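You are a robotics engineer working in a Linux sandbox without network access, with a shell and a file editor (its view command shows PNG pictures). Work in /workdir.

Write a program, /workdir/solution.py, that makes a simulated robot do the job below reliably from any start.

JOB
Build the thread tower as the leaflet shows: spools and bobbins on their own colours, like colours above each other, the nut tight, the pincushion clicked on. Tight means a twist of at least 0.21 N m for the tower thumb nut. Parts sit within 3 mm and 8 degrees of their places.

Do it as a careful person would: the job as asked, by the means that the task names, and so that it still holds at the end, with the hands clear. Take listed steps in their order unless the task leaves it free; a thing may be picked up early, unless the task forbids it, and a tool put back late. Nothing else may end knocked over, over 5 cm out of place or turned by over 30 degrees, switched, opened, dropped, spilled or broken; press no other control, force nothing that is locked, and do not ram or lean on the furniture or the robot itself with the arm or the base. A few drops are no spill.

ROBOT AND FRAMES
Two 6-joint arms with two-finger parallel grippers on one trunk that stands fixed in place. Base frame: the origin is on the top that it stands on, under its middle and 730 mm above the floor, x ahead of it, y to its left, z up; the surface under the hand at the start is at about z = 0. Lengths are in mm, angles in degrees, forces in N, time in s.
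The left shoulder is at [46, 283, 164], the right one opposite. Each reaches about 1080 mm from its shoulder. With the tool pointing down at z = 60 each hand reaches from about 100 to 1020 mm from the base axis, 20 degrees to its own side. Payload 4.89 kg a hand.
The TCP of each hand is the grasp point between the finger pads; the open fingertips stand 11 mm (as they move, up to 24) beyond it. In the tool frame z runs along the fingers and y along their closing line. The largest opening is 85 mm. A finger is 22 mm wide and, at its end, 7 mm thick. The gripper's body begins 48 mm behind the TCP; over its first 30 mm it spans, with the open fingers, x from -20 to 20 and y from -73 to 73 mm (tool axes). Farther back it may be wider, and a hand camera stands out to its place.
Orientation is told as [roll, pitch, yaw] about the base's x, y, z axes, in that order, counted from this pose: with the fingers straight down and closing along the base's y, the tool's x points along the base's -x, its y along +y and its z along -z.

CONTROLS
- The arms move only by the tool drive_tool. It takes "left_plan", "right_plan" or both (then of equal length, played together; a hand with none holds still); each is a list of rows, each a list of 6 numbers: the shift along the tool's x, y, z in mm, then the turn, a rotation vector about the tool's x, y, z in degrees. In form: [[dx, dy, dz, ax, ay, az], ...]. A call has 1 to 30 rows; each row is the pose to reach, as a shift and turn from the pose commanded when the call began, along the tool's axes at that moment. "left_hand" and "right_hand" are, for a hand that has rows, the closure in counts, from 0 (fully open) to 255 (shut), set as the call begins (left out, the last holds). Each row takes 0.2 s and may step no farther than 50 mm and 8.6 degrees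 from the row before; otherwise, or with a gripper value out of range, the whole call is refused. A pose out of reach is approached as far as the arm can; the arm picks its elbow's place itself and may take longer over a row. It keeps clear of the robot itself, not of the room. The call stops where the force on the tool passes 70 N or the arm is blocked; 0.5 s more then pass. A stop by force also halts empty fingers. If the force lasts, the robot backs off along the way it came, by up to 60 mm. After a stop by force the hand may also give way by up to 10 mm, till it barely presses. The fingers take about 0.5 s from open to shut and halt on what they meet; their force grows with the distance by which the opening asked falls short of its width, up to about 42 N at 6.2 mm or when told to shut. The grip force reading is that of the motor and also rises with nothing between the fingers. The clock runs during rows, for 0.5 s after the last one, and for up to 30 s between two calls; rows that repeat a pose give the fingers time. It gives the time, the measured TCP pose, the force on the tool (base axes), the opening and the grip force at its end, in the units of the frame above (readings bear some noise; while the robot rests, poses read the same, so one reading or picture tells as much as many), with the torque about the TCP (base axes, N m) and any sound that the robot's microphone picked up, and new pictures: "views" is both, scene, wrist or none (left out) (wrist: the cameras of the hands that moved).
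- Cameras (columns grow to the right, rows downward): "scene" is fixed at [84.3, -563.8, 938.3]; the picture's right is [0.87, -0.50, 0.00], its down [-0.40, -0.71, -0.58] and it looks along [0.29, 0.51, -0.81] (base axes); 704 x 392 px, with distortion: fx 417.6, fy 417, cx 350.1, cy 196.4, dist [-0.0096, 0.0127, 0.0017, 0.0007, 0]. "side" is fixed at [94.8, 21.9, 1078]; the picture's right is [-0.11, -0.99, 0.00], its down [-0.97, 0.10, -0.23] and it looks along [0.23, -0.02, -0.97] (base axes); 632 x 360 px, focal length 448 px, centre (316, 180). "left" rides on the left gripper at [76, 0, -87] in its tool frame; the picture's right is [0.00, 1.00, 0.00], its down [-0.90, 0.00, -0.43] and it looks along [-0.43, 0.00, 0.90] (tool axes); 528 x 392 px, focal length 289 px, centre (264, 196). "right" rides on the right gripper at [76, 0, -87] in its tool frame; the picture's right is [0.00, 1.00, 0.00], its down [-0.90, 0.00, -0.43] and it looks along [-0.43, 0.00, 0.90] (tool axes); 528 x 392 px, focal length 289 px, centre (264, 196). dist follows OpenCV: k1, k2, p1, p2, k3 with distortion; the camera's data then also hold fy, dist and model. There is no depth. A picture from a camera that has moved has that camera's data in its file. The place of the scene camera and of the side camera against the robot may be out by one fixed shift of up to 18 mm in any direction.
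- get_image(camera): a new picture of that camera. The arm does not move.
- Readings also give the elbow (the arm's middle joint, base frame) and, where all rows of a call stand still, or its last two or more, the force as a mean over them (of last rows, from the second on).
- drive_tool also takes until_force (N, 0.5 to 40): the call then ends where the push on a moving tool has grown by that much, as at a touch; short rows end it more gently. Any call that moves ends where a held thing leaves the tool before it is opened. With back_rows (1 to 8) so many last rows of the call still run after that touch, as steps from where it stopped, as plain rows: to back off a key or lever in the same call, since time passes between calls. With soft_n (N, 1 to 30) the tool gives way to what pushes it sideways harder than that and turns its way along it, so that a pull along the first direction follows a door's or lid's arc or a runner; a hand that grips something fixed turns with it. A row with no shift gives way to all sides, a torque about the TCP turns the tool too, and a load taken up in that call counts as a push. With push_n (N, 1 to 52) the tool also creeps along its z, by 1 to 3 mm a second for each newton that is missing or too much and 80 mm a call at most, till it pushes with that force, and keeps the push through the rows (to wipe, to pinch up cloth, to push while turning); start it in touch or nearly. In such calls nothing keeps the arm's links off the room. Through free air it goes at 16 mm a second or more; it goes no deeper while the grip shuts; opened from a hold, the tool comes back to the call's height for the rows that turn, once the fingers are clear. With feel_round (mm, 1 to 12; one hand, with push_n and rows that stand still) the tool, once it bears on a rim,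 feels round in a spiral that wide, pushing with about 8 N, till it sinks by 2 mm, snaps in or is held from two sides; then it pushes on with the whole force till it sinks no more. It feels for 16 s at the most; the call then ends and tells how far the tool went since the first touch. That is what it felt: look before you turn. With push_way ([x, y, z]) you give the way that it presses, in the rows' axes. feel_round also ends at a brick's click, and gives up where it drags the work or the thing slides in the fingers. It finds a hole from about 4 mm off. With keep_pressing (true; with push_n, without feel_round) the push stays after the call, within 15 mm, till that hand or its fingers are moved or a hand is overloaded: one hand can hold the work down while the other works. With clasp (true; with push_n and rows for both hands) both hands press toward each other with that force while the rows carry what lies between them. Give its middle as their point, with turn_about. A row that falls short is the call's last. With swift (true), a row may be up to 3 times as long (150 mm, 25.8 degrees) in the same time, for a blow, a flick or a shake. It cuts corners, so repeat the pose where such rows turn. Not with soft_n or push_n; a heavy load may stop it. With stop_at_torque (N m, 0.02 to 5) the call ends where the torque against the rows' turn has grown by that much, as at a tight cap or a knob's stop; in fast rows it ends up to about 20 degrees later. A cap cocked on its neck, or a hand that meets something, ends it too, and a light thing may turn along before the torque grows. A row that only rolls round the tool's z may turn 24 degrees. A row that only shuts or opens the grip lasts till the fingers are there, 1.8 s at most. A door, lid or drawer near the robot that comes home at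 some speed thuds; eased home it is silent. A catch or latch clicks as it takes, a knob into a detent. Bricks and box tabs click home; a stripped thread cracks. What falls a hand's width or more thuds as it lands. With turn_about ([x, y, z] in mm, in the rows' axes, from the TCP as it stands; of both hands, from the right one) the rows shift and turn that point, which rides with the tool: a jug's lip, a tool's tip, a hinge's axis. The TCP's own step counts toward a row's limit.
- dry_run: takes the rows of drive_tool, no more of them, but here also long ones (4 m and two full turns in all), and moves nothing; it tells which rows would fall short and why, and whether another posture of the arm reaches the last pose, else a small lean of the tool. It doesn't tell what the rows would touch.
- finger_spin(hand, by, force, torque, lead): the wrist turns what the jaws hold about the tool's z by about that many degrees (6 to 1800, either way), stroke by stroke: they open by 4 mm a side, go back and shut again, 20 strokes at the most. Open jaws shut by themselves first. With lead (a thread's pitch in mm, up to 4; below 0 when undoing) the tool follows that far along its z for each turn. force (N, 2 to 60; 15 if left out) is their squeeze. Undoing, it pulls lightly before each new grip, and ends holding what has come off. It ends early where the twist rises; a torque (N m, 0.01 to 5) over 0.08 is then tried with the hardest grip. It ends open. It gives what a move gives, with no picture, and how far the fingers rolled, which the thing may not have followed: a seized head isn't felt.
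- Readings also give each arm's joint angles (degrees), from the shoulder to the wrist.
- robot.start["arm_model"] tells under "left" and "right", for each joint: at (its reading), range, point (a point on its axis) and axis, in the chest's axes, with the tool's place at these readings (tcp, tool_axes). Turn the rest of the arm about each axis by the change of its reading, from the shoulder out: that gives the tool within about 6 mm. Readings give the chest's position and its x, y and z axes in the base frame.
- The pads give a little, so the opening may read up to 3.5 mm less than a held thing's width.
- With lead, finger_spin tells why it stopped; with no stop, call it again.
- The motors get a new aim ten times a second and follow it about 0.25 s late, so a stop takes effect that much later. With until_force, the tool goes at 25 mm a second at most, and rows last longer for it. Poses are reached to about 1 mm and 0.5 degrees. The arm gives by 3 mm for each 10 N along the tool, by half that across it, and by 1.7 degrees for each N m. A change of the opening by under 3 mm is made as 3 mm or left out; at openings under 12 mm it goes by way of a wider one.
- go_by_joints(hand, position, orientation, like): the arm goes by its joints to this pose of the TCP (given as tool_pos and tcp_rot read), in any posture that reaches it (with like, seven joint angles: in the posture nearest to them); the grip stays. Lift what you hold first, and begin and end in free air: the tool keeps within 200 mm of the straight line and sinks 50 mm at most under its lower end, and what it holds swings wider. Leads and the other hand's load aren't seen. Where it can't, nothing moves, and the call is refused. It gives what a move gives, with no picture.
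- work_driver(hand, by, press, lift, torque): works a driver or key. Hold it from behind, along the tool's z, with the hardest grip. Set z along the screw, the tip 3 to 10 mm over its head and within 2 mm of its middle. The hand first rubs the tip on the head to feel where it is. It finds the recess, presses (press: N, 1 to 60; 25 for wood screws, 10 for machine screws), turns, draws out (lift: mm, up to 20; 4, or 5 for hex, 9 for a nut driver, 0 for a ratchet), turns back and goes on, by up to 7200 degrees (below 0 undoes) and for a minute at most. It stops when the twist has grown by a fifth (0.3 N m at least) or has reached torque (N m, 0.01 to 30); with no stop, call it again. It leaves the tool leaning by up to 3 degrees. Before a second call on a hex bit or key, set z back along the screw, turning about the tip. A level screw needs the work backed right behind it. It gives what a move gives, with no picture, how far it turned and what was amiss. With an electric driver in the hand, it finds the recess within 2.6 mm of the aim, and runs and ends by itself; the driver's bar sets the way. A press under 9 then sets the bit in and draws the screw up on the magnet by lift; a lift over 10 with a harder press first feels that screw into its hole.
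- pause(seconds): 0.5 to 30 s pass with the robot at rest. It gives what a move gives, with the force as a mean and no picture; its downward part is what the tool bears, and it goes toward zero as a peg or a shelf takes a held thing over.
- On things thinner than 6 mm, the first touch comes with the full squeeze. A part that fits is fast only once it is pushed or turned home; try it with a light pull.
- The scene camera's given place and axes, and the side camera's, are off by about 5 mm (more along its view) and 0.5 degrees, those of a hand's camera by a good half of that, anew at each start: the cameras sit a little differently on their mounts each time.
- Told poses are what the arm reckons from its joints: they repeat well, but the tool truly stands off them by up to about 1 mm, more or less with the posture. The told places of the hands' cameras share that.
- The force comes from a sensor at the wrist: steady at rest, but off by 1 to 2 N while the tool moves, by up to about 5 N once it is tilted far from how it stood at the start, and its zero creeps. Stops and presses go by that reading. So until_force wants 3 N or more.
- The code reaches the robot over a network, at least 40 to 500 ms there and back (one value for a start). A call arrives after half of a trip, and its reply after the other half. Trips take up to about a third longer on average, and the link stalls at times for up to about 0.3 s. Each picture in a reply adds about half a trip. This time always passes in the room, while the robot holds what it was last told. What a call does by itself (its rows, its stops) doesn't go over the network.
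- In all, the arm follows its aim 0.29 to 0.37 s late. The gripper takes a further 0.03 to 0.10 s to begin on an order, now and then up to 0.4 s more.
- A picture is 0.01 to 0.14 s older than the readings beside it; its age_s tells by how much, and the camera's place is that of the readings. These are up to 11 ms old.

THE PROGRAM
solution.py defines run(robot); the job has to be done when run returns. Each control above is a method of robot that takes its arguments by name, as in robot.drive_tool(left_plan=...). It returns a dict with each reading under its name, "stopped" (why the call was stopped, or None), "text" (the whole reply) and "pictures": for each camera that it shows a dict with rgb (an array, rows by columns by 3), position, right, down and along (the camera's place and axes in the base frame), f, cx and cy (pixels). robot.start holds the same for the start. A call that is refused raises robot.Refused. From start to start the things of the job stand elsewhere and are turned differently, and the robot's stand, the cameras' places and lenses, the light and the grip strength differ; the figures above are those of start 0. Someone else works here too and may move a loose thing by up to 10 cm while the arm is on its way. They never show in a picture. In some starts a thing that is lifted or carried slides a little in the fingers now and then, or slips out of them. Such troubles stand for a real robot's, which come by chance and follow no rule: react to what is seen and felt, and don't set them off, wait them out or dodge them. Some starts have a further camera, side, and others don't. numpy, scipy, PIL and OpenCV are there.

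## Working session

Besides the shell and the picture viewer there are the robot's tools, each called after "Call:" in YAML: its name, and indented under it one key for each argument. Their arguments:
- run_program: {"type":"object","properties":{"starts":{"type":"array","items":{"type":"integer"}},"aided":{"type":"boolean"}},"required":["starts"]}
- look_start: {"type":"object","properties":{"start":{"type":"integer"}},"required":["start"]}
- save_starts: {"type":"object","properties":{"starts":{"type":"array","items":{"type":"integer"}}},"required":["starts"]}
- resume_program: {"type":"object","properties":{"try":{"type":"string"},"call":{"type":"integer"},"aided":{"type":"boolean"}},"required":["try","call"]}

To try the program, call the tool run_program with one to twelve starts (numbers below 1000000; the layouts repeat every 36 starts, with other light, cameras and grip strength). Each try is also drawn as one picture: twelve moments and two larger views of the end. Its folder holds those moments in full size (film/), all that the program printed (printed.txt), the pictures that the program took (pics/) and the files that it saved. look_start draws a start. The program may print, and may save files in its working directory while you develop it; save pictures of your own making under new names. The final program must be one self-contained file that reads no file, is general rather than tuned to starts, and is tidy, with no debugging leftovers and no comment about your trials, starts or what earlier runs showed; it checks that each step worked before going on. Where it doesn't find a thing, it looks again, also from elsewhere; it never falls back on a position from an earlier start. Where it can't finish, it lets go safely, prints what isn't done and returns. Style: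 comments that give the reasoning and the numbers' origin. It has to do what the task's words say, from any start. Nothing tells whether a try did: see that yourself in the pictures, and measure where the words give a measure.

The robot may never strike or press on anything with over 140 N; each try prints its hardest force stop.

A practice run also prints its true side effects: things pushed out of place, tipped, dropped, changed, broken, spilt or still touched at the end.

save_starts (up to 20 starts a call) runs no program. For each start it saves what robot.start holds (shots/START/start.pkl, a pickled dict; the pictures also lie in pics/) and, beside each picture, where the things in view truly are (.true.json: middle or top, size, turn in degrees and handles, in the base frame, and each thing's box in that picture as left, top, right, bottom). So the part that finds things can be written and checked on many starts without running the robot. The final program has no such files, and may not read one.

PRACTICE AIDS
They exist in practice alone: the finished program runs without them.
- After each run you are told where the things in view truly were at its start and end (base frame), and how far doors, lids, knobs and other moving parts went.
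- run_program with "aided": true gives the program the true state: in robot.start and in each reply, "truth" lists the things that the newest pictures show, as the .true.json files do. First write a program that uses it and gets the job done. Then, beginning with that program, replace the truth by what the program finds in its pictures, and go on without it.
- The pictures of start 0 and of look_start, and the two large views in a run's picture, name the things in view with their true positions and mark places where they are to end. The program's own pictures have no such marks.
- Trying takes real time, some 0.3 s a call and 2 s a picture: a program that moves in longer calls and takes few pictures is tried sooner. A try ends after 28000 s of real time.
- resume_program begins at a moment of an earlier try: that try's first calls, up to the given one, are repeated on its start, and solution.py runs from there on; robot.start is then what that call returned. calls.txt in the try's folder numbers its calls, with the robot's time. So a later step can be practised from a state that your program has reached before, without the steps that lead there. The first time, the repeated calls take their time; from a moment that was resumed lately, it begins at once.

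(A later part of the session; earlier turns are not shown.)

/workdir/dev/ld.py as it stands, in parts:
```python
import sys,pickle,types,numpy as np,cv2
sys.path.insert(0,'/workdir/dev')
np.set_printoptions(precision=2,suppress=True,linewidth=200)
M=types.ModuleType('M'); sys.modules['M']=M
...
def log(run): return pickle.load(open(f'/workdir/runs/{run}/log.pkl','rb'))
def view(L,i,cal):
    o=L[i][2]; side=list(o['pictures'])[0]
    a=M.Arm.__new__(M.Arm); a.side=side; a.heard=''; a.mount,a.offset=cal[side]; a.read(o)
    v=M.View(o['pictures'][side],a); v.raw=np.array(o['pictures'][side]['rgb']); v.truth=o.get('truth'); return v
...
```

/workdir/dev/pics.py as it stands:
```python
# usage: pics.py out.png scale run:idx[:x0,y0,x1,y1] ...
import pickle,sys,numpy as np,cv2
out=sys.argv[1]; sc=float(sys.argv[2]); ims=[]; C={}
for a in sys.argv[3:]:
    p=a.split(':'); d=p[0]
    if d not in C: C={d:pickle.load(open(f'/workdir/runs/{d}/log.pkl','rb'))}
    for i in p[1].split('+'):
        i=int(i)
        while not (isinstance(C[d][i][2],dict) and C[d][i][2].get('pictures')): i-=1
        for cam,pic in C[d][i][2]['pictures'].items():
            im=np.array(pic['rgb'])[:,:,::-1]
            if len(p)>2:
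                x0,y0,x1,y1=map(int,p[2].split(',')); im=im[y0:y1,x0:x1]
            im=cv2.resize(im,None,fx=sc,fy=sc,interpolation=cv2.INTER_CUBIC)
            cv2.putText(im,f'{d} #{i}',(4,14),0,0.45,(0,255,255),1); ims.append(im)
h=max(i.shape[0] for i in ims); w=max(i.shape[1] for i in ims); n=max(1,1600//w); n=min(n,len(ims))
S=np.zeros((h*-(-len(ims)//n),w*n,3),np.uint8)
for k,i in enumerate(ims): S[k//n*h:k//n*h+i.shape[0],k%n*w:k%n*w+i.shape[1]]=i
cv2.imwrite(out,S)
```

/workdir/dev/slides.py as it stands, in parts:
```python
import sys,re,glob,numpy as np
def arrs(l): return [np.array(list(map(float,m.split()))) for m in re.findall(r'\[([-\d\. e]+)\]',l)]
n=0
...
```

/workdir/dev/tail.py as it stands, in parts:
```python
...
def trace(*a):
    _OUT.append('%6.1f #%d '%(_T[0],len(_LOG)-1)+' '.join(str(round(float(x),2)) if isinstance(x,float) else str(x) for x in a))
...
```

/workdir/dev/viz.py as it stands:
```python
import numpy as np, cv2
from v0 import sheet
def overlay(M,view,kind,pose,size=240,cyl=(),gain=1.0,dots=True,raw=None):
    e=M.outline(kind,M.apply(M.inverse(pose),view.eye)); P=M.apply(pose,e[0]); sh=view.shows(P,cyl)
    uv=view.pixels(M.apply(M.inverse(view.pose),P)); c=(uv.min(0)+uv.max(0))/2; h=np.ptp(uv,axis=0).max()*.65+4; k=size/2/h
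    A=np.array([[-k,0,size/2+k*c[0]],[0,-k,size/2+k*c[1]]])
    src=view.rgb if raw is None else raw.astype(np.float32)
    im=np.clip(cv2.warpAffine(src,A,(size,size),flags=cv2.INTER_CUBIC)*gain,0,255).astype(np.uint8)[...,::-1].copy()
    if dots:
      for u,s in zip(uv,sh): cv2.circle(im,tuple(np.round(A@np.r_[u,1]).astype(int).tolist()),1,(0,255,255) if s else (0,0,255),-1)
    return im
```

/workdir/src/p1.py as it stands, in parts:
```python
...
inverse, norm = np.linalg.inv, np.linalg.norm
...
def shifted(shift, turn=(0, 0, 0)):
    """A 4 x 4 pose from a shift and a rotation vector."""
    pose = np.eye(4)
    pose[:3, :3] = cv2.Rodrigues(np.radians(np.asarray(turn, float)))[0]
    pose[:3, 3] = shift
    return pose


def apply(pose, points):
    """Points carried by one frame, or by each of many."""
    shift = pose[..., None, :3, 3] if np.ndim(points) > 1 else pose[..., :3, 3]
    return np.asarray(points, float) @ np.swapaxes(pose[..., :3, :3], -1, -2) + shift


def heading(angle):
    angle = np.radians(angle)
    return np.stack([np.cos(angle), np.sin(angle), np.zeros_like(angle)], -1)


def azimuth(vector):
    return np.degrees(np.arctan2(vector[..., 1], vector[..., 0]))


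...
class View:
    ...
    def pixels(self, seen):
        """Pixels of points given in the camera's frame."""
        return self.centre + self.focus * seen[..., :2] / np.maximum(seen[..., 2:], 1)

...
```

Call:
resume_program:
  try: "016_start10"
  call: 461

```text
start 10: the program ran to its end; ended at 1020 s after 30 calls; force stops 0; side effects: none; picture: runs/018_start10/film.png
truly, at the start (base frame, mm): thread tower base middle [316.0, -32.0, 93.0], turned -85.0 degrees; wooden spool middle [282.0, 206.0, 30.0], turned -176.0 degrees; matching bobbin middle [277.0, 152.0, 13.0], turned 168.0 degrees; wooden spool middle [287.0, 286.0, 30.0], turned -172.0 degrees; matching bobbin middle [296.0, 246.0, 13.0], turned -87.0 degrees; wooden spool middle [492.0, 285.0, 23.0], turned 82.0 degrees; matching bobbin middle [225.0, 254.0, 13.0], turned 35.0 degrees; wooden spool middle [343.0, 276.0, 30.0], turned -89.0 degrees; matching bobbin middle [493.0, 156.0, 6.0], turned 38.0 degrees; wooden spool middle [422.0, 260.0, 30.0], turned -90.0 degrees; matching bobbin middle [393.0, 320.0, 13.0], turned -115.0 degrees; wooden spool middle [405.0, 199.0, 30.0], turned 82.0 degrees; matching bobbin middle [556.0, 102.0, 6.0], turned 120.0 degrees; long column middle [389.0, 141.0, 39.0], turned -155.0 degrees; short column middle [342.0, 132.0, 21.0], turned -90.0 degrees; bobbin tier middle [412.0, -382.0, 20.0], turned -90.0 degrees
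truly, at the end (base frame, mm): thread tower base middle [316.0, -32.0, 93.0], turned -85.0 degrees; wooden spool middle [259.0, -72.0, 45.0], turned -175.0 degrees; matching bobbin middle [273.0, -58.0, 100.0], turned 148.0 degrees; wooden spool middle [323.0, -101.0, 45.0], turned -172.0 degrees; matching bobbin middle [318.0, -82.0, 100.0], turned -87.0 degrees; wooden spool middle [379.0, -61.0, 45.0], turned 87.0 degrees; matching bobbin middle [359.0, -55.0, 100.0], turned 41.0 degrees; wooden spool middle [373.0, 8.0, 45.0], turned -78.0 degrees; matching bobbin middle [358.0, -6.0, 100.0], turned 38.0 degrees; wooden spool middle [309.0, 38.0, 45.0], turned -90.0 degrees; matching bobbin middle [314.0, 18.0, 100.0], turned -115.0 degrees; wooden spool middle [252.0, -3.0, 45.0], turned 79.0 degrees; matching bobbin middle [271.0, -9.0, 100.0], turned 122.0 degrees; long column middle [316.0, -32.0, 54.0], turned -155.0 degrees; short column middle [316.0, -32.0, 126.0], turned -88.0 degrees; bobbin tier middle [316.0, -32.0, 99.0], turned -88.0 degrees
The thread tower is built.
```

```bash
cd /workdir && grep "SHOT\|TROUBLE" runs/018_start10/trace.txt | cut -c1-120; ids=$(grep SHOT runs/018_start10/trace.txt | grep -o '#[0-9]*' | tr -d '#' | sed -n '2,3p;5,6p' | paste -sd+); python3 dev/pics.py tmp/a.png 2.6 018_start10:$ids:130,20,400,250
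```

```text
 993.8 #3 SHOT [ 344.79    2.31  247.21 -130.    -35.  ]
 997.3 #6 SHOT [ 363.07   24.09  221.05 -130.    -60.  ]
1000.4 #9 SHOT [ 368.05   30.03  197.56 -130.    -70.  ]
1004.4 #12 SHOT [316.    12.79 247.21 -90.   -35.  ]
1007.9 #15 SHOT [316.    41.23 221.05 -90.   -60.  ]
1010.9 #18 SHOT [316.    48.98 197.56 -90.   -70.  ]
1014.7 #21 SHOT [293.6    6.79 247.21 -60.   -35.  ]
1018.1 #24 SHOT [279.39  31.41 221.05 -60.   -60.  ]
1018.1 #30 TROUBLE the left arm has no clear way [275.51  38.13 197.56 -60.   -70.  ]
```

View /workdir/tmp/a.png

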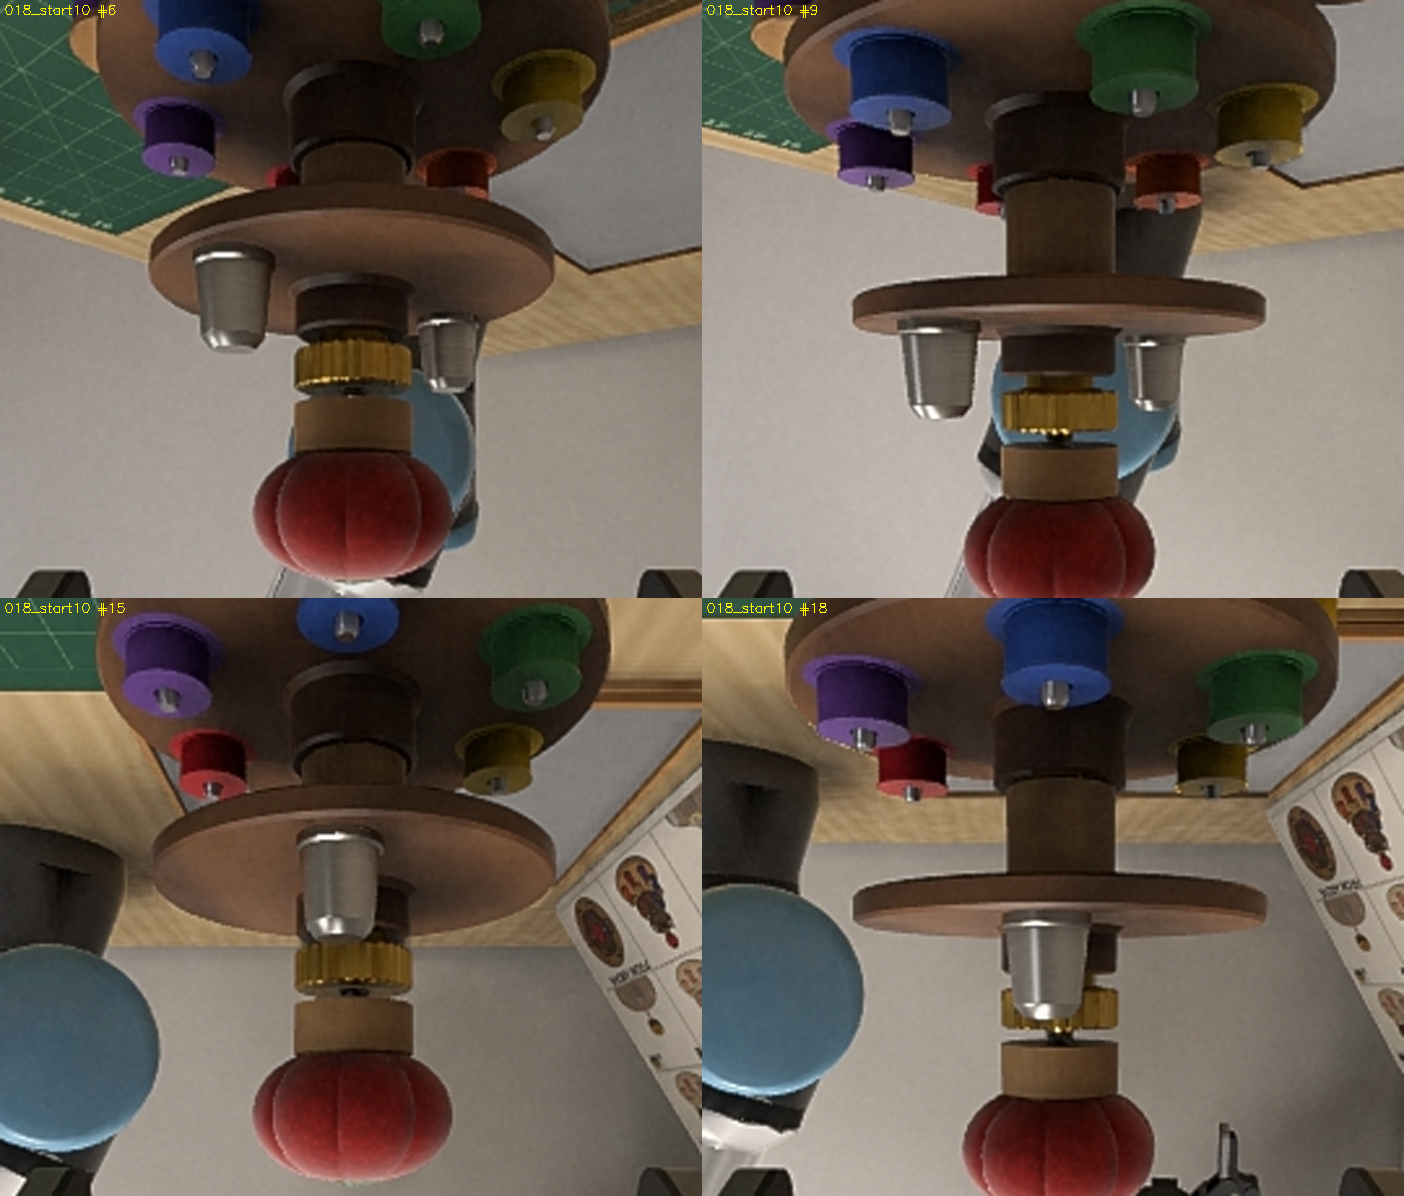

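```bash
cd /workdir && grep "base left\|base right" runs/016_start10/trace.txt; python3 - <<'EOF'
import sys; sys.path.insert(0,'/workdir/dev')
from ld import *
import re
l=[x for x in open('/workdir/runs/016_start10/trace.txt') if 'base left' in x][0]
a=[np.array(list(map(float,m.split()))) for m in re.findall(r'\[([-\d\. e]+)\]',l)]
L=log('018_start10'); cal={'left':(M.shifted(a[1]),np.zeros(3))}
ims=[]
for i,c,x0,x1 in ((9,a[0],-60,30),(18,a[0]+39*M.heading(95.),-20,20)):
    v=view(L,i,cal); u=M.heading(M.azimuth(v.eye-c)+90); k=10
    X,Z=np.meshgrid(np.arange(x0,x1,1/k),np.arange(228,132,-1/k))
    P=c+X[...,None]*u+Z[...,None]*M.UP
    uv=v.pixels(M.apply(M.inverse(v.pose),P.reshape(-1,3))).reshape(*X.shape,2).astype(np.float32)
    im=np.clip(cv2.remap(v.raw.astype(np.float32),uv,None,cv2.INTER_CUBIC)**.8*3.8,0,255).astype(np.uint8)[...,::-1].copy()
    for z in range(135,228,5):
        y=int((228-z)*k); cv2.putText(im,str(z),(0,y+4),0,.4,(0,0,255))
        for x in range(x0+5,x1,5): cv2.circle(im,(int((x-x0)*k),y),2 if x%10==0 else 1,(0,255,0) if x else (255,0,255),-1)
    ims.append(im)
cv2.imwrite('/workdir/tmp/a.png',np.hstack(ims))
EOF
```

```text
  22.7 #14 base right [316.68 -31.13   0.  ] -144.62 0.89 [ 0.68  1.08 -6.62]
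  67.6 #40 base left [315.56 -31.95   0.  ] -144.54 0.93 [-2.8   1.13  2.07]<stdin>:13: RuntimeWarning: invalid value encountered in power
<stdin>:13: RuntimeWarning: invalid value encountered in cast
```

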